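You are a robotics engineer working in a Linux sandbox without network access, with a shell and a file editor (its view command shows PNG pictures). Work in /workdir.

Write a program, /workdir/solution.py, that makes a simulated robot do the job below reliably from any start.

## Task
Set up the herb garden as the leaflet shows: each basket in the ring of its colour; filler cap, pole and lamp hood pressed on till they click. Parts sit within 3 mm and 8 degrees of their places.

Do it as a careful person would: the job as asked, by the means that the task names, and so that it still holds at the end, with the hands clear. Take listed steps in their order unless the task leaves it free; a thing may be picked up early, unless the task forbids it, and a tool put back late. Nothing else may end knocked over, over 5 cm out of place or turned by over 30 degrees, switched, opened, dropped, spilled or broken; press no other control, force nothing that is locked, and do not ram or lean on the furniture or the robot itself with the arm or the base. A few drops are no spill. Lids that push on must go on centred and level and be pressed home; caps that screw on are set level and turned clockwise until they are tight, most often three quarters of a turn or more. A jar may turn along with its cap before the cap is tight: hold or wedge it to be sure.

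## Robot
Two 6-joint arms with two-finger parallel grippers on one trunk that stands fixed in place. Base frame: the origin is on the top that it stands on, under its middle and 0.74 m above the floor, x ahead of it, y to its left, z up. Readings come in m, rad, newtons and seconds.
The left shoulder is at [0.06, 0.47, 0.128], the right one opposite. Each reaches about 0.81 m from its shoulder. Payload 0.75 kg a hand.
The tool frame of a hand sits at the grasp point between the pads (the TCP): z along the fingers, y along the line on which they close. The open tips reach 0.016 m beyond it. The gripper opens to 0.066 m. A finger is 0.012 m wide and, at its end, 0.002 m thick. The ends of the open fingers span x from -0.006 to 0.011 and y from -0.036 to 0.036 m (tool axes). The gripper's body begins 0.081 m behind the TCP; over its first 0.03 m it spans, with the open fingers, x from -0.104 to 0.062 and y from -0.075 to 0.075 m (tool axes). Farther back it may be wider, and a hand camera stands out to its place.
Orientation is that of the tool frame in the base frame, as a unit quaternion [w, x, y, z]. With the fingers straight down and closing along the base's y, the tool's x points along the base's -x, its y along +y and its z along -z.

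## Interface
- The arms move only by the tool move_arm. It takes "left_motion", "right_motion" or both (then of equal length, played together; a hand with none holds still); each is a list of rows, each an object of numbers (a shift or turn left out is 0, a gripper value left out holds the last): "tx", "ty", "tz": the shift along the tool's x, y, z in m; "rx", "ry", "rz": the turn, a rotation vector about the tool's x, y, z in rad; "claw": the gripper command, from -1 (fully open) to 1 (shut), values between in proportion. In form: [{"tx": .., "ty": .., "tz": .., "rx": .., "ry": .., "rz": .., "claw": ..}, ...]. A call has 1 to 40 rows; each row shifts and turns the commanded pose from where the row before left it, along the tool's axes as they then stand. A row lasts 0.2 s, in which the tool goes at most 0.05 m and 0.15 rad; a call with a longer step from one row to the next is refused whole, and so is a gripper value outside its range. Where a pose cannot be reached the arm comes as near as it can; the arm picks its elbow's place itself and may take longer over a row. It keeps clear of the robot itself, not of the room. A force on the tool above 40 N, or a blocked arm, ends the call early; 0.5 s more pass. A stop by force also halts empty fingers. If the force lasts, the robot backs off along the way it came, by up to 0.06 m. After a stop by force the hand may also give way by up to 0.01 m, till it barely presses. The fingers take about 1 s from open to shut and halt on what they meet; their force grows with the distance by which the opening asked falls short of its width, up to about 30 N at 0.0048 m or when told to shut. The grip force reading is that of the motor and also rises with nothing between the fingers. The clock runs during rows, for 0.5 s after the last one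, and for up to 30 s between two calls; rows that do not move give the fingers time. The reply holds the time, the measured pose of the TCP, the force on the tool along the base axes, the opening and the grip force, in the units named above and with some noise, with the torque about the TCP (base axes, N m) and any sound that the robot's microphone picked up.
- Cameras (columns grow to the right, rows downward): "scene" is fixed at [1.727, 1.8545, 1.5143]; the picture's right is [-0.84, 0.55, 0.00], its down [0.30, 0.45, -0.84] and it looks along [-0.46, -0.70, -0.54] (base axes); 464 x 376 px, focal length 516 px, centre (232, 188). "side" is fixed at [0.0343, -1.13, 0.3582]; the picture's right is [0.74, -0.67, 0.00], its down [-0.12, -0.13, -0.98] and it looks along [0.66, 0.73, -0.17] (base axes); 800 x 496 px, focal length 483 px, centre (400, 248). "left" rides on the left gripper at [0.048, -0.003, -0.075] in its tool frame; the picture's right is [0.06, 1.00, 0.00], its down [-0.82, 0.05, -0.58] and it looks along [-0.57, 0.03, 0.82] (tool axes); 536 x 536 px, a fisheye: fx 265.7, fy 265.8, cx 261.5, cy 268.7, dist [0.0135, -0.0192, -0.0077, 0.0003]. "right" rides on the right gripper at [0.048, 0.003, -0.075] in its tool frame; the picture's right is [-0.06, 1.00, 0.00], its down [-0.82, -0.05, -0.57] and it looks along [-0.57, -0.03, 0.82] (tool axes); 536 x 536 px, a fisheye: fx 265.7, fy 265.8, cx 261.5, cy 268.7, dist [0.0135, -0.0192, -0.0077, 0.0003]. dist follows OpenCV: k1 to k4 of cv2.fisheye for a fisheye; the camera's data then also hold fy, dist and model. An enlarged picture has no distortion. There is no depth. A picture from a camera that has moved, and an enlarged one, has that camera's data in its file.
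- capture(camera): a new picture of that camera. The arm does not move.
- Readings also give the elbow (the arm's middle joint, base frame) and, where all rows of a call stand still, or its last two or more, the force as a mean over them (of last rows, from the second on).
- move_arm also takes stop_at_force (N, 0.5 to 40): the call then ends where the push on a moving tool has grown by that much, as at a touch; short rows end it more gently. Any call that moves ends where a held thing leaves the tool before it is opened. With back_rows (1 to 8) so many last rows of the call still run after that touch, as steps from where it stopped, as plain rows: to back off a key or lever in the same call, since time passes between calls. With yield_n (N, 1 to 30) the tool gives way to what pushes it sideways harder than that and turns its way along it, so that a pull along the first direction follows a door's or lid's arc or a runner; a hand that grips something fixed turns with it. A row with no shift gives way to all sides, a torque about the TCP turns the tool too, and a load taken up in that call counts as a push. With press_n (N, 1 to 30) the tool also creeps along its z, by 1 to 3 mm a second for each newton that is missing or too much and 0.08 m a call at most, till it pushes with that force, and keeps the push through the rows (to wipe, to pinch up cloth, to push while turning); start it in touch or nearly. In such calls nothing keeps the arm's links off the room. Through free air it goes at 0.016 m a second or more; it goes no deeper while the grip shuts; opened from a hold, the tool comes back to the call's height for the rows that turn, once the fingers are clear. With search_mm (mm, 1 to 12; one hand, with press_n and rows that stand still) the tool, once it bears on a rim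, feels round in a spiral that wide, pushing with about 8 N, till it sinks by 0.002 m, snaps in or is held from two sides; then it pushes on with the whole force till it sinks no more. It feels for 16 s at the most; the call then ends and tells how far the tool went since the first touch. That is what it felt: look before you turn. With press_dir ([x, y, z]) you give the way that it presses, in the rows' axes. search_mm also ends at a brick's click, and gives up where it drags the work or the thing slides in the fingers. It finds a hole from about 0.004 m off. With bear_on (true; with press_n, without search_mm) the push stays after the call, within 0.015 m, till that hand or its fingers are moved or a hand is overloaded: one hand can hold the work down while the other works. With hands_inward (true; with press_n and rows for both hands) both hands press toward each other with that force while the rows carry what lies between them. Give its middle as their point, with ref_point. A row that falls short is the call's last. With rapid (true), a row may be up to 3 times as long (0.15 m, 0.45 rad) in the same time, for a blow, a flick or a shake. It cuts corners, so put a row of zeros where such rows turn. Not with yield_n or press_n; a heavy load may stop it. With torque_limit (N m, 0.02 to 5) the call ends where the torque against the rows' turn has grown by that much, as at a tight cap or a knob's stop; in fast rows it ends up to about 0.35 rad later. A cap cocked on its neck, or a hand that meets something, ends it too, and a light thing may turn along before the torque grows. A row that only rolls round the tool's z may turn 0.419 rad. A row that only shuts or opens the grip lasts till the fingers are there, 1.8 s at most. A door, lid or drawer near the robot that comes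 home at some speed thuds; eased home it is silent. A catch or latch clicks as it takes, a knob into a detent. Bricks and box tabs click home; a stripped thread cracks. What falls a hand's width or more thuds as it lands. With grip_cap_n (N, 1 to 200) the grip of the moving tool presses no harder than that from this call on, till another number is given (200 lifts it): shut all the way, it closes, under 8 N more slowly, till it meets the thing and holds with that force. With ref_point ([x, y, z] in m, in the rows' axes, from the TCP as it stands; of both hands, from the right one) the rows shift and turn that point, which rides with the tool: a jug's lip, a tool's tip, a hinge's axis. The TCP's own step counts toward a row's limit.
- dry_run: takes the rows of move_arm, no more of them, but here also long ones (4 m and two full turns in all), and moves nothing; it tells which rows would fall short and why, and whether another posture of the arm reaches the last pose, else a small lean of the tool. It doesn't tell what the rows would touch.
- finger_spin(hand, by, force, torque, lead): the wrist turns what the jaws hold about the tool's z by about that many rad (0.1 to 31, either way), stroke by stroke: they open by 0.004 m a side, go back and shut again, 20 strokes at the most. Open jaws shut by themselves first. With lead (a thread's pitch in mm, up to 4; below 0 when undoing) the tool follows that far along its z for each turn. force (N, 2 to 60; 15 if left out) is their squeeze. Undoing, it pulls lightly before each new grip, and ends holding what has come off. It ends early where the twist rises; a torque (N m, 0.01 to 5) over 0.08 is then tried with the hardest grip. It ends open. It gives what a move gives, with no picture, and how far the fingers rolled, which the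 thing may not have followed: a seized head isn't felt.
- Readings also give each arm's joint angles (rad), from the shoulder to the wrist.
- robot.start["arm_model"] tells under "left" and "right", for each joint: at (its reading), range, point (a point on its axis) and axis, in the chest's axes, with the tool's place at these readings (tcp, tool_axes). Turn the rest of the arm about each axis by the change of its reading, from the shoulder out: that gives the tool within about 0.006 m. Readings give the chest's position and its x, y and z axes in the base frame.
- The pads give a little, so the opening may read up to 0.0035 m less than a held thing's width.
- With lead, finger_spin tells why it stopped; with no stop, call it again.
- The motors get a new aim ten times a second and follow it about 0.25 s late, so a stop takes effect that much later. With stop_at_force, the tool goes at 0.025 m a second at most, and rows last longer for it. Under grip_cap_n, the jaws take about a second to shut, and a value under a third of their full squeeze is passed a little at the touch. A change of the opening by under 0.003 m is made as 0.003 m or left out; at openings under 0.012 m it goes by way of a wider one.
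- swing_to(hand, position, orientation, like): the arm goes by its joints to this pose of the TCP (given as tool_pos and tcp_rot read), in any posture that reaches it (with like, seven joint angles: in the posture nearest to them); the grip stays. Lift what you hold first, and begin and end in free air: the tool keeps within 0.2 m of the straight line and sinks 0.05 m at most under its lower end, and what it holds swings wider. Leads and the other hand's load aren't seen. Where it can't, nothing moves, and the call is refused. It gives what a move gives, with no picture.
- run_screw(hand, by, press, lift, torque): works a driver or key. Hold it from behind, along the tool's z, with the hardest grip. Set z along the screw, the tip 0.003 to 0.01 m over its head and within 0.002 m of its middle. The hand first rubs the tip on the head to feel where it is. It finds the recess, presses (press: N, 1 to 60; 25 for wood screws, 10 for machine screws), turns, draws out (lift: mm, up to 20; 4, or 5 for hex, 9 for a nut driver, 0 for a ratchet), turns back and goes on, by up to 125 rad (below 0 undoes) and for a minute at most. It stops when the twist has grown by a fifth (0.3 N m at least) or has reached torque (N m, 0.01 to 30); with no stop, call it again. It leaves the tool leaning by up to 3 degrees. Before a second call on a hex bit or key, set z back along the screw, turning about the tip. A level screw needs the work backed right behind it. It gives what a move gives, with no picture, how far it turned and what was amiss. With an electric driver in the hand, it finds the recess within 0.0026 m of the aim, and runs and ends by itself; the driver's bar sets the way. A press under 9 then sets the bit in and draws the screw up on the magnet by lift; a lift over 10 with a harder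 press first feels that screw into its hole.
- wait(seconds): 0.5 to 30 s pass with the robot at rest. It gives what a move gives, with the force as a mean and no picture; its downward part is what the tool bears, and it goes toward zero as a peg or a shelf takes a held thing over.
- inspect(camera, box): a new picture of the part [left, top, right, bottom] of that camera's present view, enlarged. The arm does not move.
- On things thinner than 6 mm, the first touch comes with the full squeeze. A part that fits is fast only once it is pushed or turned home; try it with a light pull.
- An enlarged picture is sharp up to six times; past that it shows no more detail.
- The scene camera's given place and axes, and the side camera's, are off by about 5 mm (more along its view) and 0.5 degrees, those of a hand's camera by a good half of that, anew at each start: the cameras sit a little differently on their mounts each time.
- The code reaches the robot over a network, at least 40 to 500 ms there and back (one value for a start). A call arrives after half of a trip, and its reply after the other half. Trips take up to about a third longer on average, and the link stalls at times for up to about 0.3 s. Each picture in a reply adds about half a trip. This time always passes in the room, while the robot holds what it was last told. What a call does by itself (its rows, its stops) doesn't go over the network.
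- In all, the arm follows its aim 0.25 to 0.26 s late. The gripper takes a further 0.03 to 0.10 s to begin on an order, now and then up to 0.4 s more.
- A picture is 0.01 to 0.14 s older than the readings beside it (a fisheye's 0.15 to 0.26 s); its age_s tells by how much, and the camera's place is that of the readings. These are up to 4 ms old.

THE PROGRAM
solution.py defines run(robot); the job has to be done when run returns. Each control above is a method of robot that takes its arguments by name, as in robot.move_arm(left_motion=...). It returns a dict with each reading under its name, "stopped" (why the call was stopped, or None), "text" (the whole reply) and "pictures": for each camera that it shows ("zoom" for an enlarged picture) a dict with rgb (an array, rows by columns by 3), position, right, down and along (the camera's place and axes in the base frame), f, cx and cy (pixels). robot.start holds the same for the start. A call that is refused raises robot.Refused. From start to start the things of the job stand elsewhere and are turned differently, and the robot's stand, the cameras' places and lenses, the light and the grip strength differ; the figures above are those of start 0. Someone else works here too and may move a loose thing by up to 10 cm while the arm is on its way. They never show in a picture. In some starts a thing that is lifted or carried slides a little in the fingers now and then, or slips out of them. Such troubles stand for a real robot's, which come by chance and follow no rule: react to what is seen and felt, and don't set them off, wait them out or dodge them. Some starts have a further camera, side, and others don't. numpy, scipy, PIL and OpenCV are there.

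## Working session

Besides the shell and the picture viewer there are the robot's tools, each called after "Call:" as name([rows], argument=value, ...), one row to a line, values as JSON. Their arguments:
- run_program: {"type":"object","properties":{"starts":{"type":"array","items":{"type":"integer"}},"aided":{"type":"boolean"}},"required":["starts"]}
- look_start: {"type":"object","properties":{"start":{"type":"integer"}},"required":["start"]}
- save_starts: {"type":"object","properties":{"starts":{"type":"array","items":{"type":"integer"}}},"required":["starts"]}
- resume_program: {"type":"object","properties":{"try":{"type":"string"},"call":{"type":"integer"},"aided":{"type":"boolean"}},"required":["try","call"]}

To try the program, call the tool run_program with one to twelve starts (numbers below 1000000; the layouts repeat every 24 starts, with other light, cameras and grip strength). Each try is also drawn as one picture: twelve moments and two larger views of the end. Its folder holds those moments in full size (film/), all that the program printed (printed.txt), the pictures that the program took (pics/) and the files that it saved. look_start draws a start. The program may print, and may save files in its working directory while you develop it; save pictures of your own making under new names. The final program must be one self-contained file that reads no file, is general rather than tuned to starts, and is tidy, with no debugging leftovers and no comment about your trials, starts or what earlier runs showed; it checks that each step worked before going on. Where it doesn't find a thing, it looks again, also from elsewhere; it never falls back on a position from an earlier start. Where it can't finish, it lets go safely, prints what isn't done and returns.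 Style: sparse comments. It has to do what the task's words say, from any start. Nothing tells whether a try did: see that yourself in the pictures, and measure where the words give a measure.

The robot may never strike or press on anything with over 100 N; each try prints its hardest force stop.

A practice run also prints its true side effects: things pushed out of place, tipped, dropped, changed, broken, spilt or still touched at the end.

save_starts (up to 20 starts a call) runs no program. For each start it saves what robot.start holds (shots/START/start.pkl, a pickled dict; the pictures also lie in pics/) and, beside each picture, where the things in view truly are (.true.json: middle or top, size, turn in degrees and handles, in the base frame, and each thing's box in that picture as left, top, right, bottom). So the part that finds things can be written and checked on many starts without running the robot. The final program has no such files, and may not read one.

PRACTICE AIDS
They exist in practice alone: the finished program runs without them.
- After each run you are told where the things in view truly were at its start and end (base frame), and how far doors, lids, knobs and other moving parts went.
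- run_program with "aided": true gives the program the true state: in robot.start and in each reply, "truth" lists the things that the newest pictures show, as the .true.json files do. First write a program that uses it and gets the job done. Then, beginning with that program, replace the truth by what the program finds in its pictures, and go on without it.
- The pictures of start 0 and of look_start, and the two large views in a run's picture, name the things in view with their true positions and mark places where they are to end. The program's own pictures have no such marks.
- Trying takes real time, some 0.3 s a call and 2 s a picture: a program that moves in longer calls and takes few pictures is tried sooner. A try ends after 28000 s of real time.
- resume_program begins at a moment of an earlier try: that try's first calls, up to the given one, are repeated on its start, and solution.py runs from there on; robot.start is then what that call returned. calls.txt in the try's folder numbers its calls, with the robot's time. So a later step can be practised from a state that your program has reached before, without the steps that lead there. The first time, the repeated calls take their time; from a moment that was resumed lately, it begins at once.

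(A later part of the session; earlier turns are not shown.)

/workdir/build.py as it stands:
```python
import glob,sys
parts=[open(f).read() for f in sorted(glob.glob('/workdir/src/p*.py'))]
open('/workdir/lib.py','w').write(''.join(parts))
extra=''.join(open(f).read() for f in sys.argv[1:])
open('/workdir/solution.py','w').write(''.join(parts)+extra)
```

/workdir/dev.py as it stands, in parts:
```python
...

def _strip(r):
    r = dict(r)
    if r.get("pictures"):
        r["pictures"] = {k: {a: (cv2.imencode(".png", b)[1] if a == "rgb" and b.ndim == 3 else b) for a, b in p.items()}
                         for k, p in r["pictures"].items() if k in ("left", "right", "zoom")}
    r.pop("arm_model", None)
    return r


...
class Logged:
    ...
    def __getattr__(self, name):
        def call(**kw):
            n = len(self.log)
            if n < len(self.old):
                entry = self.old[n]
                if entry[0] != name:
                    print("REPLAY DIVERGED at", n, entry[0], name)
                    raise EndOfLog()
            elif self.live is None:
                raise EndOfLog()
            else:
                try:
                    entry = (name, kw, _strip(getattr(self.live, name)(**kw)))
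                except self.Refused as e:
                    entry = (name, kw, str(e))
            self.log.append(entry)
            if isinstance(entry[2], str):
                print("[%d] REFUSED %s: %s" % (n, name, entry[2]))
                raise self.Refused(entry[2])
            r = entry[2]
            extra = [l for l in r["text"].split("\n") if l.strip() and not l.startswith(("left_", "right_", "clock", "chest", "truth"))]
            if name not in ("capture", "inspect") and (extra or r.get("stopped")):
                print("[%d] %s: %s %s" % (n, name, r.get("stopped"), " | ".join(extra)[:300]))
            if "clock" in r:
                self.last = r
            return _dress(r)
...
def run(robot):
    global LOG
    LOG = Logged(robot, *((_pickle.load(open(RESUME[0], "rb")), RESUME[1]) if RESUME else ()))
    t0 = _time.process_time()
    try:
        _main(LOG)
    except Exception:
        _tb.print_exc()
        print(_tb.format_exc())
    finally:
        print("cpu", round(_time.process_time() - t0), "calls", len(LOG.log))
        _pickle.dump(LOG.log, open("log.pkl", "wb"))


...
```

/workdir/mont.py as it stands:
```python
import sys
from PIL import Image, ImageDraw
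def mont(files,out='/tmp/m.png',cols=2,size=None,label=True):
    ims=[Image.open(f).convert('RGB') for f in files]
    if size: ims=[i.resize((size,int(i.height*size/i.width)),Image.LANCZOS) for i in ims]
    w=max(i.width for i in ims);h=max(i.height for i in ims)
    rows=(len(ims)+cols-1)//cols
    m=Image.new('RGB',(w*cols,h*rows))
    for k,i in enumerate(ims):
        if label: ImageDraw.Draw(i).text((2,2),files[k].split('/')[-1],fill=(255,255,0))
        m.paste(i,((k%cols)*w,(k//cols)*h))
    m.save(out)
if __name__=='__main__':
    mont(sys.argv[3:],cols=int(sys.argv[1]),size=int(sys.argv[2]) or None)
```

Call:
run_program(starts=[0,2,3,4,5,6,7,8], aided=true)

```text
start 0: the program ran to its end; ended at 210 s after 116 calls; force stops 0; side effects: none; picture: runs/010_start0/film.png
truly, at the start (base frame, m): herb garden tank middle [0.483, 0.097, 0.038], turned 138.0 degrees; water pump middle [0.5, 0.461, 0.025], turned -176.0 degrees; grow deck middle [0.422, -0.233, 0.018], turned 94.0 degrees; green seed basket middle [0.626, -0.22, 0.026], turned 94.0 degrees; peat cone middle [0.63, -0.277, 0.029], turned 94.0 degrees; sprouting dome middle [0.612, 0.309, 0.021], turned 92.0 degrees; yellow seed basket middle [0.555, -0.282, 0.026], turned 94.0 degrees; peat cone middle [0.583, -0.164, 0.029], turned -58.0 degrees; sprouting dome middle [0.609, 0.384, 0.021], turned 92.0 degrees; red seed basket middle [0.633, -0.335, 0.026], turned 94.0 degrees; peat cone middle [0.559, -0.34, 0.029], turned 94.0 degrees; sprouting dome middle [0.607, 0.459, 0.021], turned 92.0 degrees; purple seed basket middle [0.619, -0.104, 0.026], turned 94.0 degrees; peat cone middle [0.519, -0.237, 0.029], turned 109.0 degrees; sprouting dome middle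 [0.537, 0.307, 0.021], turned 92.0 degrees; blue seed basket middle [0.514, -0.172, 0.026], turned -57.0 degrees
truly, at the end (base frame, m): herb garden tank middle [0.483, 0.097, 0.038], turned 138.0 degrees; water pump middle [0.5, 0.461, 0.025], turned -176.0 degrees; grow deck middle [0.422, -0.233, 0.018], turned 94.0 degrees; green seed basket middle [0.626, -0.22, 0.026], turned 94.0 degrees; peat cone middle [0.63, -0.277, 0.029], turned 94.0 degrees; sprouting dome middle [0.612, 0.309, 0.021], turned 92.0 degrees; yellow seed basket middle [0.555, -0.282, 0.026], turned 94.0 degrees; peat cone middle [0.583, -0.164, 0.029], turned -58.0 degrees; sprouting dome middle [0.609, 0.384, 0.021], turned 92.0 degrees; red seed basket middle [0.633, -0.335, 0.026], turned 94.0 degrees; peat cone middle [0.559, -0.34, 0.029], turned 94.0 degrees; sprouting dome middle [0.607, 0.459, 0.021], turned 92.0 degrees; purple seed basket middle [0.619, -0.104, 0.026], turned 94.0 degrees; peat cone middle [0.519, -0.237, 0.029], turned 109.0 degrees; sprouting dome middle [0.537, 0.307, 0.021], turned 92.0 degrees; blue seed basket middle [0.514, -0.172, 0.026], turned -57.0 degrees
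 turn about the tool's z of: [2.618, -3.491]
[85] move_arm: None right joints allow a turn about the tool's z of: [2.618, -3.491]
[86] move_arm: None right joints allow a turn about the tool's z of: [2.618, -3.491]
[87] move_arm: None right joints allow a turn about the tool's z of: [2.443, -3.491]
[ 0.1  1.  -2.9] | [0.1 1.2 1.7] | [0.3 1.  1.2] | [ 0.4 -1.  -1.3] | [-0.9  0.6  1.3] | [ 0.8 -0.6  1.1] | [ 0.5 -0.9 -0.7] [-0.5 -1.   3.1 -1.3 -1.5  3. ]
[89] move_arm: None right joints allow a turn about the tool's z of: [3.491, -2.618]
[90] move_arm: None right joints allow a turn about the tool's z of: [3.491, -2.443]
[92] move_arm: None right joints allow a turn about the tool's z of: [3.491, -2.443]
[93] move_arm: None right joints allow a turn about the tool's z of: [3.491, -2.443]
[94] move_arm: None right joints allow a turn about the tool's z of: [3.491, -2.443]
[-1.5  1.7 -0.5] | [-0.3 -0.   1.2] | [-0.1 -0.2  0.8] | [ 1.8 -1.3  0.3] | [ 0.4 -1.2 -0.8] | [-0.6  1.6 -0.1] | [-0.9  1.7 -1.1] [ 1.5 -0.   2.1  0.9 -0.4 -4.4]
[96] move_arm: None right joints allow a turn about the tool's z of: [3.142, -2.967]
[97] move_arm: None right joints allow a turn about the tool's z of: [3.142, -2.793]
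[99] move_arm: None right joints allow a turn about the tool's z of: [3.142, -2.793]
[100] move_arm: None right joints allow a turn about the tool's z of: [3.142, -2.793]
[101] move_arm: None right joints allow a turn about the tool's z of: [3.142, -2.793]
[ 0.5 -1.  -1.2] | [ 0.3 -0.3  0.4] | [ 0.2 -0.2 -0.1] | [-0.3  1.2  0.6] | [-0.5  0.7  0.4] | [ 0.2 -1.   0.3] | [ 0.3 -1.2 -0.8] [ 0.8 -1.2  4.   1.6 -3.3 -1.9]
[103] move_arm: None right joints allow a turn about the tool's z of: [3.142, -2.793]
[104] move_arm: None right joints allow a turn about the tool's z of: [3.142, -2.793]
[106] move_arm: None right joints allow a turn about the tool's z of: [3.142, -2.793]
[107] move_arm: None right joints allow a turn about the tool's z of: [3.142, -2.793]
[108] move_arm: None right joints allow a turn about the tool's z of: [3.142, -2.793]
[ 0.8 -1.3  0.2] | [ 0.4 -0.7  0.9] | [ 0.2 -0.8  0.1] | [ 1.2 -1.2  1.2] | [-0.6 -0.1 -0.3] | [-0.7  0.4 -1.4] | [-1.   0.5 -2.2] [-0.8 -3.4  8.6  1.8 -8.9 -3.6]
[110] move_arm: None right joints allow a turn about the tool's z of: [2.094, -3.84]
[111] move_arm: None left joints allow a turn about the tool's z of: [1.222, -4.887]
[114] move_arm: None right joints allow a turn about the tool's z of: [3.665, -2.269]
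cpu 1 calls 117

start 2: the program ran to its end; ended at 52 s after 38 calls; force stops 0; side effects: none; picture: runs/010_start2/film.png
truly, at the start (base frame, m): herb garden tank middle [0.502, 0.111, 0.038], turned -174.0 degrees; water pump middle [0.512, 0.448, 0.025], turned 175.0 degrees; grow deck middle [0.415, -0.226, 0.018], turned 91.0 degrees; green seed basket middle [0.62, -0.222, 0.026], turned 91.0 degrees; peat cone middle [0.605, -0.292, 0.029], turned 121.0 degrees; sprouting dome middle [0.618, 0.302, 0.021], turned 92.0 degrees; yellow seed basket middle [0.546, -0.281, 0.026], turned 91.0 degrees; peat cone middle [0.589, -0.157, 0.029], turned 44.0 degrees; sprouting dome middle [0.616, 0.377, 0.021], turned 92.0 degrees; red seed basket middle [0.595, -0.337, 0.026], turned 175.0 degrees; peat cone middle [0.547, -0.339, 0.029], turned 91.0 degrees; sprouting dome middle [0.613, 0.452, 0.021], turned 92.0 degrees; purple seed basket middle [0.618, -0.106, 0.026], turned 91.0 degrees; peat cone middle [0.545, -0.223, 0.029], turned 91.0 degrees; sprouting dome middle [0.553, 0.303, 0.021], turned 84.0 degrees; blue seed basket middle [0.518, -0.162, 0.026], turned -60.0 degrees
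truly, at the end (base frame, m): herb garden tank middle [0.502, 0.111, 0.038], turned -174.0 degrees; water pump middle [0.512, 0.448, 0.025], turned 175.0 degrees; grow deck middle [0.415, -0.226, 0.018], turned 91.0 degrees; green seed basket middle [0.62, -0.222, 0.026], turned 91.0 degrees; peat cone middle [0.605, -0.292, 0.029], turned 121.0 degrees; sprouting dome middle [0.618, 0.302, 0.021], turned 92.0 degrees; yellow seed basket middle [0.546, -0.281, 0.026], turned 91.0 degrees; peat cone middle [0.589, -0.157, 0.029], turned 44.0 degrees; sprouting dome middle [0.616, 0.377, 0.021], turned 92.0 degrees; red seed basket middle [0.595, -0.337, 0.026], turned 175.0 degrees; peat cone middle [0.547, -0.339, 0.029], turned 91.0 degrees; sprouting dome middle [0.613, 0.452, 0.021], turned 92.0 degrees; purple seed basket middle [0.618, -0.106, 0.026], turned 91.0 degrees; peat cone middle [0.545, -0.223, 0.029], turned 91.0 degrees; sprouting dome middle [0.553, 0.303, 0.021], turned 84.0 degrees; blue seed basket middle [0.518, -0.162, 0.026], turned -60.0 degrees
[2] move_arm: None right joints allow a turn about the tool's z of: [2.967, -2.967]
right [ 0.4  1.7  0.8 -5.7 -3.2 -0.4] [ 1.  -1.4  2.9  2.9 -3.2  0.2]
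[5] move_arm: None right joints allow a turn about the tool's z of: [1.571, -4.363]
right [ 0.8 -1.   1.7  5.   5.4 -7. ] [-0.7 -0.1  3.9  5.1 -3.  -4.6]
[8] move_arm: None right joints allow a turn about the tool's z of: [4.189, -1.92]
right [-0.5 -2.3 -0.8  7.   5.2  5.7] [-0.2  1.5 -0.6  0.1 -2.7  0.4]
[11] move_arm: None right joints allow a turn about the tool's z of: [2.793, -3.142]
right [-0.6 -0.5 -0.4  3.9  2.1 -4.3] [-0.1  3.3 -4.4 -1.7  0.8 -1.4]
[14] move_arm: None right joints allow a turn about the tool's z of: [3.316, -2.618]
right [-0.3 -0.4  1.1 -3.2  4.8  6.6] [-0.8  6.5 -8.5 -0.5  4.6  0.8]
[17] move_arm: None right joints allow a turn about the tool's z of: [2.967, -2.967]
right [ 2.8 -0.1 -0.7  0.3 -1.6  1.2] [-1.   1.5 -4.  -0.6  4.5  1.2]
[21] move_arm: None left joints allow a turn about the tool's z of: [2.967, -2.967]
left [-1.5 -0.2 -0.7 -2.3 -4.5 -1.9] [ 1.1  0.8 -2.2 -1.7 -0.8  2.3]
[24] move_arm: None left joints allow a turn about the tool's z of: [3.316, -2.618]
left [ 1.9 -0.3  0.6  4.3  2.   1.9] [ 1.  -1.5  2.5  0.7 -3.1  0.8]
[27] move_arm: None left joints allow a turn about the tool's z of: [4.363, -1.571]
left [ 0.1 -0.8 -1.7  6.5  2.2 -4.6] [ 1.3 -3.   1.2  2.8 -3.4  1.7]
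[30] move_arm: None left joints allow a turn about the tool's z of: [2.094, -4.014]
left [ 1.8  0.7  1.   3.3  6.6 -0.1] [ 0.  -0.8  0.6  1.6 -1.1  0.6]
[33] move_arm: None left joints allow a turn about the tool's z of: [2.967, -2.967]
left [ 0.3 -0.2  0.2 -1.3  6.7  5. ] [ 0.4  1.6 -3.1  1.   3.6 -1.5]
[36] move_arm: None left joints allow a turn about the tool's z of: [3.491, -2.443]
left [ 0.5 -1.2  1.2  3.8  1.7  2.2] [ 0.6  2.7 -3.1  3.1  2.1 -3.1]
cpu 0 calls 39

start 3: the program ran to its end; ended at 51 s after 38 calls; force stops 0; side effects: none; picture: runs/010_start3/film.png
truly, at the start (base frame, m): herb garden tank middle [0.505, 0.134, 0.038], turned -10.0 degrees; water pump middle [0.538, 0.474, 0.025], turned 88.0 degrees; grow deck middle [0.423, -0.219, 0.018], turned 89.0 degrees; green seed basket middle [0.628, -0.222, 0.026], turned 89.0 degrees; peat cone middle [0.627, -0.28, 0.029], turned 89.0 degrees; sprouting dome middle [0.607, 0.326, 0.021], turned 88.0 degrees; yellow seed basket middle [0.552, -0.279, 0.026], turned 89.0 degrees; peat cone middle [0.628, -0.164, 0.029], turned 89.0 degrees; sprouting dome middle [0.61, 0.401, 0.021], turned 88.0 degrees; red seed basket middle [0.626, -0.338, 0.026], turned 89.0 degrees; peat cone middle [0.551, -0.337, 0.029], turned 89.0 degrees; sprouting dome middle [0.621, 0.47, 0.021], turned -71.0 degrees; purple seed basket middle [0.629, -0.106, 0.026], turned 89.0 degrees; peat cone middle [0.553, -0.221, 0.029], turned 89.0 degrees; sprouting dome middle [0.532, 0.329, 0.021], turned 88.0 degrees; blue seed basket middle [0.553, -0.163, 0.026], turned 89.0 degrees
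truly, at the end (base frame, m): herb garden tank middle [0.505, 0.134, 0.038], turned -10.0 degrees; water pump middle [0.538, 0.474, 0.025], turned 88.0 degrees; grow deck middle [0.423, -0.219, 0.018], turned 89.0 degrees; green seed basket middle [0.628, -0.222, 0.026], turned 89.0 degrees; peat cone middle [0.627, -0.28, 0.029], turned 89.0 degrees; sprouting dome middle [0.607, 0.326, 0.021], turned 88.0 degrees; yellow seed basket middle [0.552, -0.279, 0.026], turned 89.0 degrees; peat cone middle [0.628, -0.164, 0.029], turned 89.0 degrees; sprouting dome middle [0.61, 0.401, 0.021], turned 88.0 degrees; red seed basket middle [0.626, -0.338, 0.026], turned 89.0 degrees; peat cone middle [0.551, -0.337, 0.029], turned 89.0 degrees; sprouting dome middle [0.621, 0.47, 0.021], turned -71.0 degrees; purple seed basket middle [0.629, -0.106, 0.026], turned 89.0 degrees; peat cone middle [0.553, -0.221, 0.029], turned 89.0 degrees; sprouting dome middle [0.532, 0.329, 0.021], turned 88.0 degrees; blue seed basket middle [0.553, -0.163, 0.026], turned 89.0 degrees
[2] move_arm: None right joints allow a turn about the tool's z of: [2.967, -2.967]
right [ 0.7 -1.   0.1 -2.9 -0.1  6.4] [-2.6 -1.1  1.4  2.  -0.4  0.2]
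[5] move_arm: None right joints allow a turn about the tool's z of: [1.571, -4.363]
right [ 1.9  0.7  1.9  4.7  2.8 -5.2] [-1.4  2.4  1.7  2.2 -0.5  0.4]
[8] move_arm: None right joints allow a turn about the tool's z of: [4.189, -1.92]
right [-2.  -0.4  0.2  7.4  3.4 -4.6] [ 2.1  2.7 -0.4 -2.3 -3.1  3.9]
[11] move_arm: None right joints allow a turn about the tool's z of: [2.793, -3.142]
right [ 1.1 -2.5 -0.6 -2.1  2.9 -4.1] [-0.9  0.5  2.2 -0.4 -2.4 -1.1]
[14] move_arm: None right joints allow a turn about the tool's z of: [3.316, -2.618]
right [-0.2  0.4 -1.  -2.9  6.1  3.6] [-0.8  1.5 -1.9 -0.3  2.6  1.1]
[17] move_arm: None right joints allow a turn about the tool's z of: [2.967, -2.967]
right [ 0.3  0.7 -0.3  2.7 -2.8 -8.5] [ 1.5 -0.  -0.7 -2.   1.5 -0.5]
[21] move_arm: None left joints allow a turn about the tool's z of: [2.967, -2.967]
left [ 1.2  0.6  0.3 -4.9 -1.5 -0.2] [ 0.7 -2.3  3.3 -2.8 -1.8  1.3]
[24] move_arm: None left joints allow a turn about the tool's z of: [3.316, -2.618]
left [-1.6  0.7  0.4  1.5  4.3  0.2] [-1.6  1.  -1.5 -0.7  1.2 -1.7]
[27] move_arm: None left joints allow a turn about the tool's z of: [4.363, -1.571]
left [ 2.  -0.1 -0.1  7.5  3.1 -3.8] [-0.3 -1.6  2.1  1.3 -2.6  1.2]
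[30] move_arm: None left joints allow a turn about the tool's z of: [2.094, -4.014]
left [ 0.6  1.5  1.3 -1.6  5.   2.7] [-0.4  1.4  0.3 -1.3 -2.8  0.6]
[33] move_arm: None left joints allow a turn about the tool's z of: [2.967, -2.967]
left [ 1.3 -0.9 -1.5 -2.7  5.3  7.3] [ 1.2  0.8 -1.3 -2.8  2.  -1.5]
[36] move_arm: None left joints allow a turn about the tool's z of: [3.491, -2.443]
left [ 1.5 -0.2  1.   0.8  2.   2.6] [ 1.5  0.2  2.  -2.3  0.2 -2.1]
cpu 0 calls 39

start 4: the program ran to its end; ended at 58 s after 38 calls; force stops 0; side effects: none; picture: runs/010_start4/film.png
truly, at the start (base frame, m): herb garden tank middle [0.493, 0.112, 0.038], turned 101.0 degrees; water pump middle [0.536, 0.472, 0.025], turned 87.0 degrees; grow deck middle [0.41, -0.211, 0.018], turned 85.0 degrees; green seed basket middle [0.614, -0.228, 0.026], turned 85.0 degrees; peat cone middle [0.609, -0.285, 0.029], turned 85.0 degrees; sprouting dome middle [0.591, 0.312, 0.021], turned 11.0 degrees; yellow seed basket middle [0.535, -0.279, 0.026], turned 85.0 degrees; peat cone middle [0.57, -0.226, 0.029], turned 180.0 degrees; sprouting dome middle [0.607, 0.399, 0.021], turned 87.0 degrees; red seed basket middle [0.605, -0.343, 0.026], turned 85.0 degrees; peat cone middle [0.53, -0.337, 0.029], turned 85.0 degrees; sprouting dome middle [0.623, 0.477, 0.021], turned -8.0 degrees; purple seed basket middle [0.648, -0.1, 0.026], turned 32.0 degrees; peat cone middle [0.505, -0.212, 0.029], turned -28.0 degrees; sprouting dome middle [0.529, 0.327, 0.021], turned 87.0 degrees; blue seed basket middle [0.581, -0.105, 0.026], turned -4.0 degrees
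truly, at the end (base frame, m): herb garden tank middle [0.493, 0.112, 0.038], turned 101.0 degrees; water pump middle [0.536, 0.472, 0.025], turned 87.0 degrees; grow deck middle [0.41, -0.211, 0.018], turned 85.0 degrees; green seed basket middle [0.614, -0.228, 0.026], turned 85.0 degrees; peat cone middle [0.609, -0.285, 0.029], turned 85.0 degrees; sprouting dome middle [0.591, 0.312, 0.021], turned 11.0 degrees; yellow seed basket middle [0.535, -0.279, 0.026], turned 85.0 degrees; peat cone middle [0.57, -0.226, 0.029], turned 180.0 degrees; sprouting dome middle [0.607, 0.399, 0.021], turned 87.0 degrees; red seed basket middle [0.605, -0.343, 0.026], turned 85.0 degrees; peat cone middle [0.53, -0.337, 0.029], turned 85.0 degrees; sprouting dome middle [0.623, 0.477, 0.021], turned -8.0 degrees; purple seed basket middle [0.648, -0.1, 0.026], turned 32.0 degrees; peat cone middle [0.505, -0.212, 0.029], turned -28.0 degrees; sprouting dome middle [0.529, 0.327, 0.021], turned 87.0 degrees; blue seed basket middle [0.581, -0.105, 0.026], turned -4.0 degrees
[2] move_arm: None right joints allow a turn about the tool's z of: [2.967, -2.967]
right [ 0.2  0.2 -1.3 -2.1 -1.6  0.6] [-0.3 -1.2 -0.9  1.3  1.3 -0.3]
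[5] move_arm: None right joints allow a turn about the tool's z of: [1.571, -4.363]
right [ 1.4 -0.7  2.7  6.9  3.2 -3.7] [-1.   1.6  0.9  1.4  0.7 -0.6]
[8] move_arm: None right joints allow a turn about the tool's z of: [4.189, -1.92]
right [-1.  -1.5 -0.8  5.4 -0.4 -4.2] [-0.8  2.2 -1.7 -0.1 -0.5 -1.1]
[11] move_arm: None right joints allow a turn about the tool's z of: [2.793, -3.142]
right [ 0.4 -0.7 -1.   1.4 -0.7 -1.2] [-1.1  0.6 -0.6 -0.8 -0.2 -1.9]
[14] move_arm: None right joints allow a turn about the tool's z of: [3.316, -2.618]
right [ 1.3  0.5  0.3 -2.   5.3 -1.5] [-1.   0.5  0.1 -0.6  2.  -2.7]
[17] move_arm: None right joints allow a turn about the tool's z of: [2.967, -2.967]
right [ 0.6 -0.9 -0.3  3.3 -5.5  0.9] [-1.4 -2.3  2.7 -2.2 -0.6 -2.3]
[21] move_arm: None left joints allow a turn about the tool's z of: [2.967, -2.967]
left [-0.2  0.3 -1.1 -3.1 -6.5  6.2] [ 0.6 -2.2  0.8 -1.7 -1.8 -2.2]
[24] move_arm: None left joints allow a turn about the tool's z of: [3.316, -2.618]
left [ 0.4  0.9  1.1 -2.1  6.2  0.9] [-0.5 -0.7  0.1 -1.3  0.5 -3.7]
[27] move_arm: None left joints allow a turn about the tool's z of: [4.363, -1.571]
left [ 0.1 -0.3 -0.4  5.   4.4 -5.6] [-1.6 -1.7 -0.   1.7 -1.  -3.3]
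[30] move_arm: None left joints allow a turn about the tool's z of: [2.094, -4.014]
left [0.1 0.3 1.4 1.1 4.2 3.3] [-0.8  0.8 -1.4  0.1 -0.8 -3.9]
[33] move_arm: None left joints allow a turn about the tool's z of: [2.967, -2.967]
left [ 2.1  0.6  0.7 -3.5  3.4 -2.4] [-0.7 -2.2  3.6 -1.6 -2.2 -2.5]
[36] move_arm: None left joints allow a turn about the tool's z of: [3.491, -2.443]
left [ 0.6  0.5  0.5  0.3  5.4 -4. ] [-1.5 -1.6  3.2  0.5 -0.3 -2.1]
cpu 0 calls 39

start 5: the program ran to its end; ended at 53 s after 38 calls; force stops 0; side effects: none; picture: runs/010_start5/film.png
truly, at the start (base frame, m): herb garden tank middle [0.478, 0.076, 0.038], turned -8.0 degrees; water pump middle [0.527, 0.431, 0.025], turned 93.0 degrees; grow deck middle [0.405, -0.235, 0.018], turned 95.0 degrees; green seed basket middle [0.61, -0.219, 0.026], turned 95.0 degrees; peat cone middle [0.614, -0.277, 0.029], turned 95.0 degrees; sprouting dome middle [0.621, 0.303, 0.021], turned 179.0 degrees; yellow seed basket middle [0.512, -0.285, 0.026], turned -82.0 degrees; peat cone middle [0.636, -0.164, 0.029], turned -126.0 degrees; sprouting dome middle [0.606, 0.366, 0.021], turned 93.0 degrees; red seed basket middle [0.619, -0.335, 0.026], turned 95.0 degrees; peat cone middle [0.544, -0.341, 0.029], turned 95.0 degrees; sprouting dome middle [0.602, 0.44, 0.021], turned 93.0 degrees; purple seed basket middle [0.601, -0.103, 0.026], turned 95.0 degrees; peat cone middle [0.535, -0.225, 0.029], turned 95.0 degrees; sprouting dome middle [0.536, 0.286, 0.021], turned 93.0 degrees; blue seed basket middle [0.561, -0.162, 0.026], turned -173.0 degrees
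truly, at the end (base frame, m): herb garden tank middle [0.478, 0.076, 0.038], turned -8.0 degrees; water pump middle [0.527, 0.431, 0.025], turned 93.0 degrees; grow deck middle [0.405, -0.235, 0.018], turned 95.0 degrees; green seed basket middle [0.61, -0.219, 0.026], turned 95.0 degrees; peat cone middle [0.614, -0.277, 0.029], turned 95.0 degrees; sprouting dome middle [0.621, 0.303, 0.021], turned 179.0 degrees; yellow seed basket middle [0.512, -0.285, 0.026], turned -82.0 degrees; peat cone middle [0.636, -0.164, 0.029], turned -126.0 degrees; sprouting dome middle [0.606, 0.366, 0.021], turned 93.0 degrees; red seed basket middle [0.619, -0.335, 0.026], turned 95.0 degrees; peat cone middle [0.544, -0.341, 0.029], turned 95.0 degrees; sprouting dome middle [0.602, 0.44, 0.021], turned 93.0 degrees; purple seed basket middle [0.601, -0.103, 0.026], turned 95.0 degrees; peat cone middle [0.535, -0.225, 0.029], turned 95.0 degrees; sprouting dome middle [0.536, 0.286, 0.021], turned 93.0 degrees; blue seed basket middle [0.561, -0.162, 0.026], turned -173.0 degrees
[2] move_arm: None right joints allow a turn about the tool's z of: [2.967, -2.967]
right [ 0.5 -0.2 -0.5 -2.9  3.   3.7] [-1.3 -0.1 -0.8  1.6  2.3  0.2]
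[5] move_arm: None right joints allow a turn about the tool's z of: [1.571, -4.363]
right [ 2.5  0.3  2.2  3.2  2.  -7.8] [0.4 2.5 1.7 1.  0.6 0.4]
[8] move_arm: None right joints allow a turn about the tool's z of: [4.189, -1.92]
right [-2.4 -1.7 -0.7  8.4 -2.6 -3.9] [ 1.9  3.1 -1.6 -0.4 -2.3  1.4]
[11] move_arm: None right joints allow a turn about the tool's z of: [2.793, -3.142]
right [ 0.9 -2.2 -1.7  0.2  0.5  2.7] [-0.1  0.2  0.6 -0.  -1.3  0.6]
[14] move_arm: None right joints allow a turn about the tool's z of: [3.316, -2.618]
right [ 1.3  0.8 -0.2 -1.6  9.5  2.2] [ 0.6  0.5 -0.7 -1.5  3.7  3.3]
[17] move_arm: None right joints allow a turn about the tool's z of: [2.967, -2.967]
right [ 1.   0.2  0.1 -0.3 -3.  -3.4] [ 0.7 -2.1  2.3 -1.4  1.9  1.7]
[21] move_arm: None left joints allow a turn about the tool's z of: [2.967, -2.967]
left [-1.6  0.7 -0.8 -5.1 -5.1  2.5] [ 0.5  0.7 -2.2 -2.8 -1.  -0.2]
[24] move_arm: None left joints allow a turn about the tool's z of: [3.316, -2.618]
left [ 0.6 -0.2  1.5 -1.2  2.3  2.4] [ 0.9  1.5 -0.7 -3.  -1.9 -0.7]
[27] move_arm: None left joints allow a turn about the tool's z of: [4.363, -1.571]
left [ 0.1  0.7 -1.4  5.3  2.7 -2.6] [ 0.5 -1.8  0.3 -0.8 -2.4 -1.3]
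[30] move_arm: None left joints allow a turn about the tool's z of: [2.094, -4.014]
left [ 1.3  1.2  1.6  0.7  4.4 -3.2] [-0.4  1.  -0.1 -1.8 -2.6 -0.9]
[33] move_arm: None left joints allow a turn about the tool's z of: [2.967, -2.967]
left [ 1.3  0.1 -0.1 -1.5  6.9 -0.3] [-0.2  1.1 -0.5 -2.5  1.1 -0.5]
[36] move_arm: None left joints allow a turn about the tool's z of: [3.491, -2.443]
left [ 0.  -0.6 -0.6  5.9  0.   0.8] [-0.5  0.1  0.2  0.5 -0.2 -2.6]
cpu 0 calls 39

start 6: the program ran to its end; ended at 58 s after 38 calls; force stops 0; side effects: none; picture: runs/010_start6/film.png
truly, at the start (base frame, m): herb garden tank middle [0.523, 0.073, 0.038], turned -26.0 degrees; water pump middle [0.531, 0.445, 0.025], turned 86.0 degrees; grow deck middle [0.405, -0.225, 0.018], turned 90.0 degrees; green seed basket middle [0.61, -0.225, 0.026], turned 90.0 degrees; peat cone middle [0.56, -0.292, 0.029], turned 172.0 degrees; sprouting dome middle [0.595, 0.295, 0.021], turned 86.0 degrees; yellow seed basket middle [0.508, -0.297, 0.026], turned 0.0 degrees; peat cone middle [0.582, -0.159, 0.029], turned 58.0 degrees; sprouting dome middle [0.6, 0.37, 0.021], turned 86.0 degrees; red seed basket middle [0.61, -0.341, 0.026], turned 90.0 degrees; peat cone middle [0.502, -0.344, 0.029], turned 132.0 degrees; sprouting dome middle [0.591, 0.448, 0.021], turned -75.0 degrees; purple seed basket middle [0.61, -0.109, 0.026], turned 90.0 degrees; peat cone middle [0.501, -0.215, 0.029], turned -77.0 degrees; sprouting dome middle [0.52, 0.301, 0.021], turned 86.0 degrees; blue seed basket middle [0.535, -0.167, 0.026], turned 90.0 degrees
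truly, at the end (base frame, m): herb garden tank middle [0.523, 0.073, 0.038], turned -26.0 degrees; water pump middle [0.531, 0.445, 0.025], turned 86.0 degrees; grow deck middle [0.405, -0.225, 0.018], turned 90.0 degrees; green seed basket middle [0.61, -0.225, 0.026], turned 90.0 degrees; peat cone middle [0.56, -0.292, 0.029], turned 172.0 degrees; sprouting dome middle [0.595, 0.295, 0.021], turned 86.0 degrees; yellow seed basket middle [0.508, -0.297, 0.026], turned 0.0 degrees; peat cone middle [0.582, -0.159, 0.029], turned 58.0 degrees; sprouting dome middle [0.6, 0.37, 0.021], turned 86.0 degrees; red seed basket middle [0.61, -0.341, 0.026], turned 90.0 degrees; peat cone middle [0.502, -0.344, 0.029], turned 132.0 degrees; sprouting dome middle [0.591, 0.448, 0.021], turned -75.0 degrees; purple seed basket middle [0.61, -0.109, 0.026], turned 90.0 degrees; peat cone middle [0.501, -0.215, 0.029], turned -77.0 degrees; sprouting dome middle [0.52, 0.301, 0.021], turned 86.0 degrees; blue seed basket middle [0.535, -0.167, 0.026], turned 90.0 degrees
[2] move_arm: None right joints allow a turn about the tool's z of: [2.967, -2.967]
right [ 0.9  0.1 -1.6  4.1 -0.6 -4.3] [ 1.5 -2.1 -0.4 -2.5  2.2 -0.3]
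[5] move_arm: None right joints allow a turn about the tool's z of: [1.571, -4.363]
right [ 2.   0.8  2.4  5.1 10.2 -2.6] [ 0.6  2.3 -1.5  1.9  2.3 -2.6]
[8] move_arm: None right joints allow a turn about the tool's z of: [4.189, -1.92]
right [-0.3 -0.9 -0.4  8.9  0.1 -1.7] [ 1.4  1.  -0.5 -0.4 -2.1 -1.6]
[11] move_arm: None right joints allow a turn about the tool's z of: [2.793, -3.142]
right [ 1.2 -2.5 -1.3  0.9  2.7  5.1] [-0.9 -1.6  1.6 -0.2 -0.2 -1.4]
[14] move_arm: None right joints allow a turn about the tool's z of: [3.316, -2.618]
right [1.3 0.2 0.9 3.  6.3 2.1] [ 0.1 -1.   2.2 -3.5  1.   2.3]
[17] move_arm: None right joints allow a turn about the tool's z of: [2.967, -2.967]
right [ 0.2  0.9 -2.2 -0.1 -5.1 -6.5] [ 1.8 -3.9  1.4 -3.7  2.   0.7]
[21] move_arm: None left joints allow a turn about the tool's z of: [2.967, -2.967]
left [ 1.6 -0.  -0.5  3.1 -3.8 -2.2] [-1.  -4.   3.9  2.  -1.9 -0.2]
[24] move_arm: None left joints allow a turn about the tool's z of: [3.316, -2.618]
left [-0.2 -2.   1.  -2.3 -0.9  7.4] [ 1.7 -2.   2.8  0.  -2.4 -0.7]
[27] move_arm: None left joints allow a turn about the tool's z of: [4.363, -1.571]
left [-0.2  0.6  0.6 -0.4  5.5 -4.8] [-0.6 -2.1  2.9  3.  -2.7 -1.3]
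[30] move_arm: None left joints allow a turn about the tool's z of: [2.094, -4.014]
left [ 0.2  1.2  1.8 -3.2  9.2 -1.2] [ 1.2  1.5 -0.  -2.  -2.7  3.6]
[33] move_arm: None left joints allow a turn about the tool's z of: [2.967, -2.967]
left [ 0.4  0.5 -0.4  2.4  2.5  4. ] [ 0.2  1.7 -1.  -0.5 -0.7  0.5]
[36] move_arm: None left joints allow a turn about the tool's z of: [3.491, -2.443]
left [0.7 0.2 0.6 0.6 8.2 5.8] [-0.6  3.2 -3.2  2.6  3.  -4.5]
cpu 0 calls 39

start 7: the program ran to its end; ended at 61 s after 38 calls; force stops 0; side effects: none; picture: runs/010_start7/film.png
truly, at the start (base frame, m): herb garden tank middle [0.483, 0.097, 0.038], turned 19.0 degrees; water pump middle [0.528, 0.456, 0.025], turned 95.0 degrees; grow deck middle [0.405, -0.225, 0.018], turned 90.0 degrees; green seed basket middle [0.61, -0.225, 0.026], turned 90.0 degrees; peat cone middle [0.498, -0.215, 0.029], turned -117.0 degrees; sprouting dome middle [0.616, 0.319, 0.021], turned 95.0 degrees; yellow seed basket middle [0.535, -0.283, 0.026], turned 90.0 degrees; peat cone middle [0.61, -0.167, 0.029], turned 90.0 degrees; sprouting dome middle [0.609, 0.394, 0.021], turned 95.0 degrees; red seed basket middle [0.631, -0.313, 0.026], turned -102.0 degrees; peat cone middle [0.535, -0.341, 0.029], turned 90.0 degrees; sprouting dome middle [0.602, 0.468, 0.021], turned 95.0 degrees; purple seed basket middle [0.61, -0.109, 0.026], turned 90.0 degrees; peat cone middle [0.535, -0.225, 0.029], turned 90.0 degrees; sprouting dome middle [0.541, 0.312, 0.021], turned 95.0 degrees; blue seed basket middle [0.535, -0.167, 0.026], turned 90.0 degrees
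truly, at the end (base frame, m): herb garden tank middle [0.483, 0.097, 0.038], turned 19.0 degrees; water pump middle [0.528, 0.456, 0.025], turned 95.0 degrees; grow deck middle [0.405, -0.225, 0.018], turned 90.0 degrees; green seed basket middle [0.61, -0.225, 0.026], turned 90.0 degrees; peat cone middle [0.498, -0.215, 0.029], turned -117.0 degrees; sprouting dome middle [0.616, 0.319, 0.021], turned 95.0 degrees; yellow seed basket middle [0.535, -0.283, 0.026], turned 90.0 degrees; peat cone middle [0.61, -0.167, 0.029], turned 90.0 degrees; sprouting dome middle [0.609, 0.394, 0.021], turned 95.0 degrees; red seed basket middle [0.631, -0.313, 0.026], turned -102.0 degrees; peat cone middle [0.535, -0.341, 0.029], turned 90.0 degrees; sprouting dome middle [0.602, 0.468, 0.021], turned 95.0 degrees; purple seed basket middle [0.61, -0.109, 0.026], turned 90.0 degrees; peat cone middle [0.535, -0.225, 0.029], turned 90.0 degrees; sprouting dome middle [0.541, 0.312, 0.021], turned 95.0 degrees; blue seed basket middle [0.535, -0.167, 0.026], turned 90.0 degrees
[2] move_arm: None right joints allow a turn about the tool's z of: [2.967, -2.967]
right [ 0.8  0.4 -0.6  5.8 -1.7 -1.9] [ 2.5 -2.   1.2 -3.4 -0.   2.2]
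[5] move_arm: None right joints allow a turn about the tool's z of: [1.571, -4.363]
right [ 1.7  0.7  1.8  1.6 11.2  0.9] [ 1.   0.9  0.3  1.6 -0.9 -0.1]
[8] move_arm: None right joints allow a turn about the tool's z of: [4.189, -1.92]
right [ 0.5 -1.9 -0.   6.   2.6 -1.7] [ 0.5  1.8 -0.9 -1.1 -2.6 -0.1]
[11] move_arm: None right joints allow a turn about the tool's z of: [2.793, -3.142]
right [ 0.8 -0.5 -1.9 -1.4 -1.6 -0.1] [-0.1 -1.3  1.2 -0.4 -2.5 -0.9]
[14] move_arm: None right joints allow a turn about the tool's z of: [3.316, -2.618]
right [ 1.2  1.   1.8 -2.6  5.8 -2.5] [ 0.8  0.2  1.8 -0.3 -1.5 -1.7]
[17] move_arm: None right joints allow a turn about the tool's z of: [2.967, -2.967]
right [ 0.5 -1.3 -1.2  4.   1.2 -0.2] [-0.1 -0.7  0.7 -2.3  1.  -2.3]
[21] move_arm: None left joints allow a turn about the tool's z of: [2.967, -2.967]
left [-0.   0.1 -0.2 -1.2  0.6  3. ] [ 0.2  0.2 -0.6 -0.7  0.7 -1.2]
[24] move_arm: None left joints allow a turn about the tool's z of: [3.316, -2.618]
left [ 0.1  0.1  1.3  3.3 -1.2  0.8] [-0.7 -0.1  2.1  0.8 -2.9 -2.7]
[27] move_arm: None left joints allow a turn about the tool's z of: [4.363, -1.571]
left [-0.4  0.1  0.2  2.   0.4  1. ] [-1.8 -0.6  2.6  1.3 -4.3 -4.3]
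[30] move_arm: None left joints allow a turn about the tool's z of: [2.094, -4.014]
left [-1.7  0.9 -0.5 -1.7  3.4  2.1] [-0.4  1.6 -2.4 -2.1 -1.8 -1.4]
[33] move_arm: None left joints allow a turn about the tool's z of: [2.967, -2.967]
left [ 0.3 -0.3 -0.3  4.9  1.6  4.4] [-1.2  1.6 -2.8  0.5 -0.6 -4.5]
[36] move_arm: None left joints allow a turn about the tool's z of: [3.491, -2.443]
left [ 1.   0.6  1.1 -0.   6.1  0.2] [-2.1  2.3 -2.6  2.6  0.8 -6.1]
cpu 0 calls 39

start 8: the program ran to its end; ended at 51 s after 38 calls; force stops 0; side effects: none; picture: runs/010_start8/film.png
truly, at the start (base frame, m): herb garden tank middle [0.532, 0.076, 0.038], turned -160.0 degrees; water pump middle [0.523, 0.455, 0.025], turned 91.0 degrees; grow deck middle [0.416, -0.225, 0.018], turned 92.0 degrees; green seed basket middle [0.621, -0.219, 0.026], turned 92.0 degrees; peat cone middle [0.602, -0.287, 0.029], turned -62.0 degrees; sprouting dome middle [0.601, 0.312, 0.021], turned 91.0 degrees; yellow seed basket middle [0.548, -0.279, 0.026], turned 92.0 degrees; peat cone middle [0.62, -0.161, 0.029], turned 92.0 degrees; sprouting dome middle [0.599, 0.387, 0.021], turned 91.0 degrees; red seed basket middle [0.625, -0.335, 0.026], turned 92.0 degrees; peat cone middle [0.511, -0.339, 0.029], turned 64.0 degrees; sprouting dome middle [0.597, 0.462, 0.021], turned 91.0 degrees; purple seed basket middle [0.618, -0.103, 0.026], turned 92.0 degrees; peat cone middle [0.546, -0.221, 0.029], turned 92.0 degrees; sprouting dome middle [0.526, 0.31, 0.021], turned 91.0 degrees; blue seed basket middle [0.545, -0.163, 0.026], turned 92.0 degrees
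truly, at the end (base frame, m): herb garden tank middle [0.532, 0.076, 0.038], turned -160.0 degrees; water pump middle [0.523, 0.455, 0.025], turned 91.0 degrees; grow deck middle [0.416, -0.225, 0.018], turned 92.0 degrees; green seed basket middle [0.621, -0.219, 0.026], turned 92.0 degrees; peat cone middle [0.602, -0.287, 0.029], turned -62.0 degrees; sprouting dome middle [0.601, 0.312, 0.021], turned 91.0 degrees; yellow seed basket middle [0.548, -0.279, 0.026], turned 92.0 degrees; peat cone middle [0.62, -0.161, 0.029], turned 92.0 degrees; sprouting dome middle [0.599, 0.387, 0.021], turned 91.0 degrees; red seed basket middle [0.625, -0.335, 0.026], turned 92.0 degrees; peat cone middle [0.511, -0.339, 0.029], turned 64.0 degrees; sprouting dome middle [0.597, 0.462, 0.021], turned 91.0 degrees; purple seed basket middle [0.618, -0.103, 0.026], turned 92.0 degrees; peat cone middle [0.546, -0.221, 0.029], turned 92.0 degrees; sprouting dome middle [0.526, 0.31, 0.021], turned 91.0 degrees; blue seed basket middle [0.545, -0.163, 0.026], turned 92.0 degrees
[2] move_arm: None right joints allow a turn about the tool's z of: [2.967, -2.967]
right [ 0.1 -0.6 -1.   4.8 -2.3 -4.6] [ 0.6 -1.3 -0.3 -2.7  0.4 -1.3]
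[5] move_arm: None right joints allow a turn about the tool's z of: [1.571, -4.363]
right [ 2.   0.   2.7  0.9  8.5 -2.6] [-1.   0.9  1.7  1.  -2.8 -3.6]
[8] move_arm: None right joints allow a turn about the tool's z of: [4.189, -1.92]
right [-0.9 -0.4  0.   1.9  2.8  3.1] [ 0.5  1.8 -0.6 -1.5 -2.8  0.9]
[11] move_arm: None right joints allow a turn about the tool's z of: [2.793, -3.142]
right [ 1.1 -1.4 -0.9 -0.3  3.  -1.4] [-1.  -0.   0.9 -0.7 -1.1 -1.4]
[14] move_arm: None right joints allow a turn about the tool's z of: [3.316, -2.618]
right [ 1.1  0.3  1.5 -0.3  4.4 -0.8] [-0.5  1.1  1.8 -1.5 -0.9 -1.2]
[17] move_arm: None right joints allow a turn about the tool's z of: [2.967, -2.967]
right [ 0.9 -0.1 -0.4  1.5 -5.  -2.1] [-0.2 -2.2  4.6 -2.2 -3.  -1.8]
[21] move_arm: None left joints allow a turn about the tool's z of: [2.967, -2.967]
left [-0.2 -0.5 -0.4  3.   0.6 -5.7] [-0.2  0.4 -1.1  1.7  1.   2.3]
[24] move_arm: None left joints allow a turn about the tool's z of: [3.316, -2.618]
left [-0.5 -0.1  0.9  0.3  0.5  9.3] [-0.6  1.7 -1.7  1.9  0.4 -2.7]
[27] move_arm: None left joints allow a turn about the tool's z of: [4.363, -1.571]
left [-0.1 -0.1  0.   6.7 -0.1 -2.1] [-1.2 -0.2  0.3  2.5 -3.3 -2.3]
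[30] move_arm: None left joints allow a turn about the tool's z of: [2.094, -4.014]
left [-0.1  0.7  1.3 -1.4  5.5  0.4] [ 0.2  2.5 -1.8 -0.9 -3.4  0.1]
[33] move_arm: None left joints allow a turn about the tool's z of: [2.967, -2.967]
left [ 1.5  2.  -0.8  1.5  2.6  3.2] [-2.3  0.1  0.8  0.4 -2.3 -4. ]
[36] move_arm: None left joints allow a turn about the tool's z of: [3.491, -2.443]
left [ 0.4  0.4 -0.4  1.7  5.7 -0.7] [-3.3  0.2 -0.4  3.5  0.5 -6.1]
cpu 0 calls 39
```

```bash
cd /workdir; sort -k9 -n -r /tmp/top.txt | head -3; grep '|' runs/010_start0/printed.txt | grep -v move_arm; python3 - <<'E'
s=open('/workdir/dev.py').read()
s=s.replace('''def _strip(r):''','''_out = []
_print = print


def dbg(*a):
    _out.append("%4d " % (len(LOG.log) - 1) + " ".join(str(x.round(4)) if isinstance(x, np.ndarray) else "%.4g" % x if isinstance(x, float) else str(x) for x in a))
    if ECHO:
        _print(_out[-1])


ECHO = False


def _strip(r):''')
s=s.replace('("left_", "right_", "clock", "chest", "truth"))]','("left_", "right_", "clock", "chest", "truth", "left joints allow", "right joints allow"))]')
s=s.replace('print("[%d] %s: %s %s" % (n, name, r.get("stopped"), " | ".join(extra)[:300]))','dbg(name, r.get("stopped"), " | ".join(extra)[:400])')
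s=s.replace('print("[%d] REFUSED %s: %s" % (n, name, entry[2]))','dbg("REFUSED", name, entry[2])')
s=s.replace('''        _tb.print_exc()
        print(_tb.format_exc())''','''        print(_tb.format_exc()[-600:])
        dbg(_tb.format_exc())''')
s=s.replace('''        _pickle.dump(LOG.log''','''        open("dbg.txt", "w").write("\\n".join(_out) + "\\n")
        _pickle.dump(LOG.log''')
open('/workdir/dev.py','w').write(s)
E
python3 mont.py 6 350 $(ls runs/010_start4/pics/*.png | tail -12) $(ls runs/010_start0/pics/*.png | tail -2)
```

```text
 2210 agent     20   0  407504  96908  48336 S  61.6   2.4   0:00.40 python3.13
 2221 agent     20   0  263816  49840  29080 R  56.9   1.2   0:00.12 python3.13
 2238 agent     20   0  407528  97124  48536 S  49.5   2.4   0:00.35 python3.13
[0.9 0.9 0.6] | [-1.2  0.4 -1.3] | [-1.3  0.3 -1.8] | [-0.5  1.5 -0.4] | [-0.5  0.9 -1.4] | [-0.3 -0.8  0.9] | [-0.4 -1.1 -0.4] [-1.9 -1.7  5.  -0.2 -6.   0.9]
[-2.2  2.1  1.1] | [-0.5  0.1 -1. ] | [-0.4  0.1 -2. ] | [ 1.4 -1.3  0.2] | [-0.   1.9 -3.4] | [-0.5 -0.5  2.4] | [-0.4 -1.   0.1] [ 0.2 -0.4  2.  -1.2 -2.2 -1.8]
[-1.2  0.8 -0.7] | [0.3 0.9 0.9] | [-0.1  0.6 -0.2] | [ 0.6 -0.7 -1. ] | [-0.6  1.1 -0.7] | [ 0.3 -0.4 -0.2] | [ 0.1 -0.7 -0.9] [ 1.4  1.   3.6  3.2 -6.5 -5.2]
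[ 1.1 -2.7  1.6] | [ 0.2 -0.7  0.8] | [ 0.2 -0.6  0.3] | [-0.3  0.4 -0.3] | [ 0.5 -0.4  0.2] | [-0.5  0.9  0.3] | [-0.9  1.  -0.6] [-0.5 -0.5 -0.3  2.8  2.4 -2.2]
[-1.1  0.6 -0.8] | [ 0.6 -0.5 -0.7] | [ 0.6 -0.8 -1.2] | [ 0.4 -0.2  0.5] | [ 0.5 -0.6 -1.2] | [-0.4  1.1 -0.3] | [-0.6  0.9 -1.5] [-0.5  0.8  2.6  7.7 -2.  -8.4]
[ 0.7 -2.1  1.5] | [ 0.2  0.1 -0.3] | [-0.3  0.5 -1.3] | [-0.6  0.9  1.1] | [ 1.4 -0.9  0.3] | [-1.5  0.8 -0.2] | [-2.   1.  -1.2] [-0.6 -4.7  7.7  2.1 -6.4 -2.9]
[ 0.1  1.  -2.9] | [0.1 1.2 1.7] | [0.3 1.  1.2] | [ 0.4 -1.  -1.3] | [-0.9  0.6  1.3] | [ 0.8 -0.6  1.1] | [ 0.5 -0.9 -0.7] [-0.5 -1.   3.1 -1.3 -1.5  3. ]
[-1.5  1.7 -0.5] | [-0.3 -0.   1.2] | [-0.1 -0.2  0.8] | [ 1.8 -1.3  0.3] | [ 0.4 -1.2 -0.8] | [-0.6  1.6 -0.1] | [-0.9  1.7 -1.1] [ 1.5 -0.   2.1  0.9 -0.4 -4.4]
[ 0.5 -1.  -1.2] | [ 0.3 -0.3  0.4] | [ 0.2 -0.2 -0.1] | [-0.3  1.2  0.6] | [-0.5  0.7  0.4] | [ 0.2 -1.   0.3] | [ 0.3 -1.2 -0.8] [ 0.8 -1.2  4.   1.6 -3.3 -1.9]
[ 0.8 -1.3  0.2] | [ 0.4 -0.7  0.9] | [ 0.2 -0.8  0.1] | [ 1.2 -1.2  1.2] | [-0.6 -0.1 -0.3] | [-0.7  0.4 -1.4] | [-1.   0.5 -2.2] [-0.8 -3.4  8.6  1.8 -8.9 -3.6]
```

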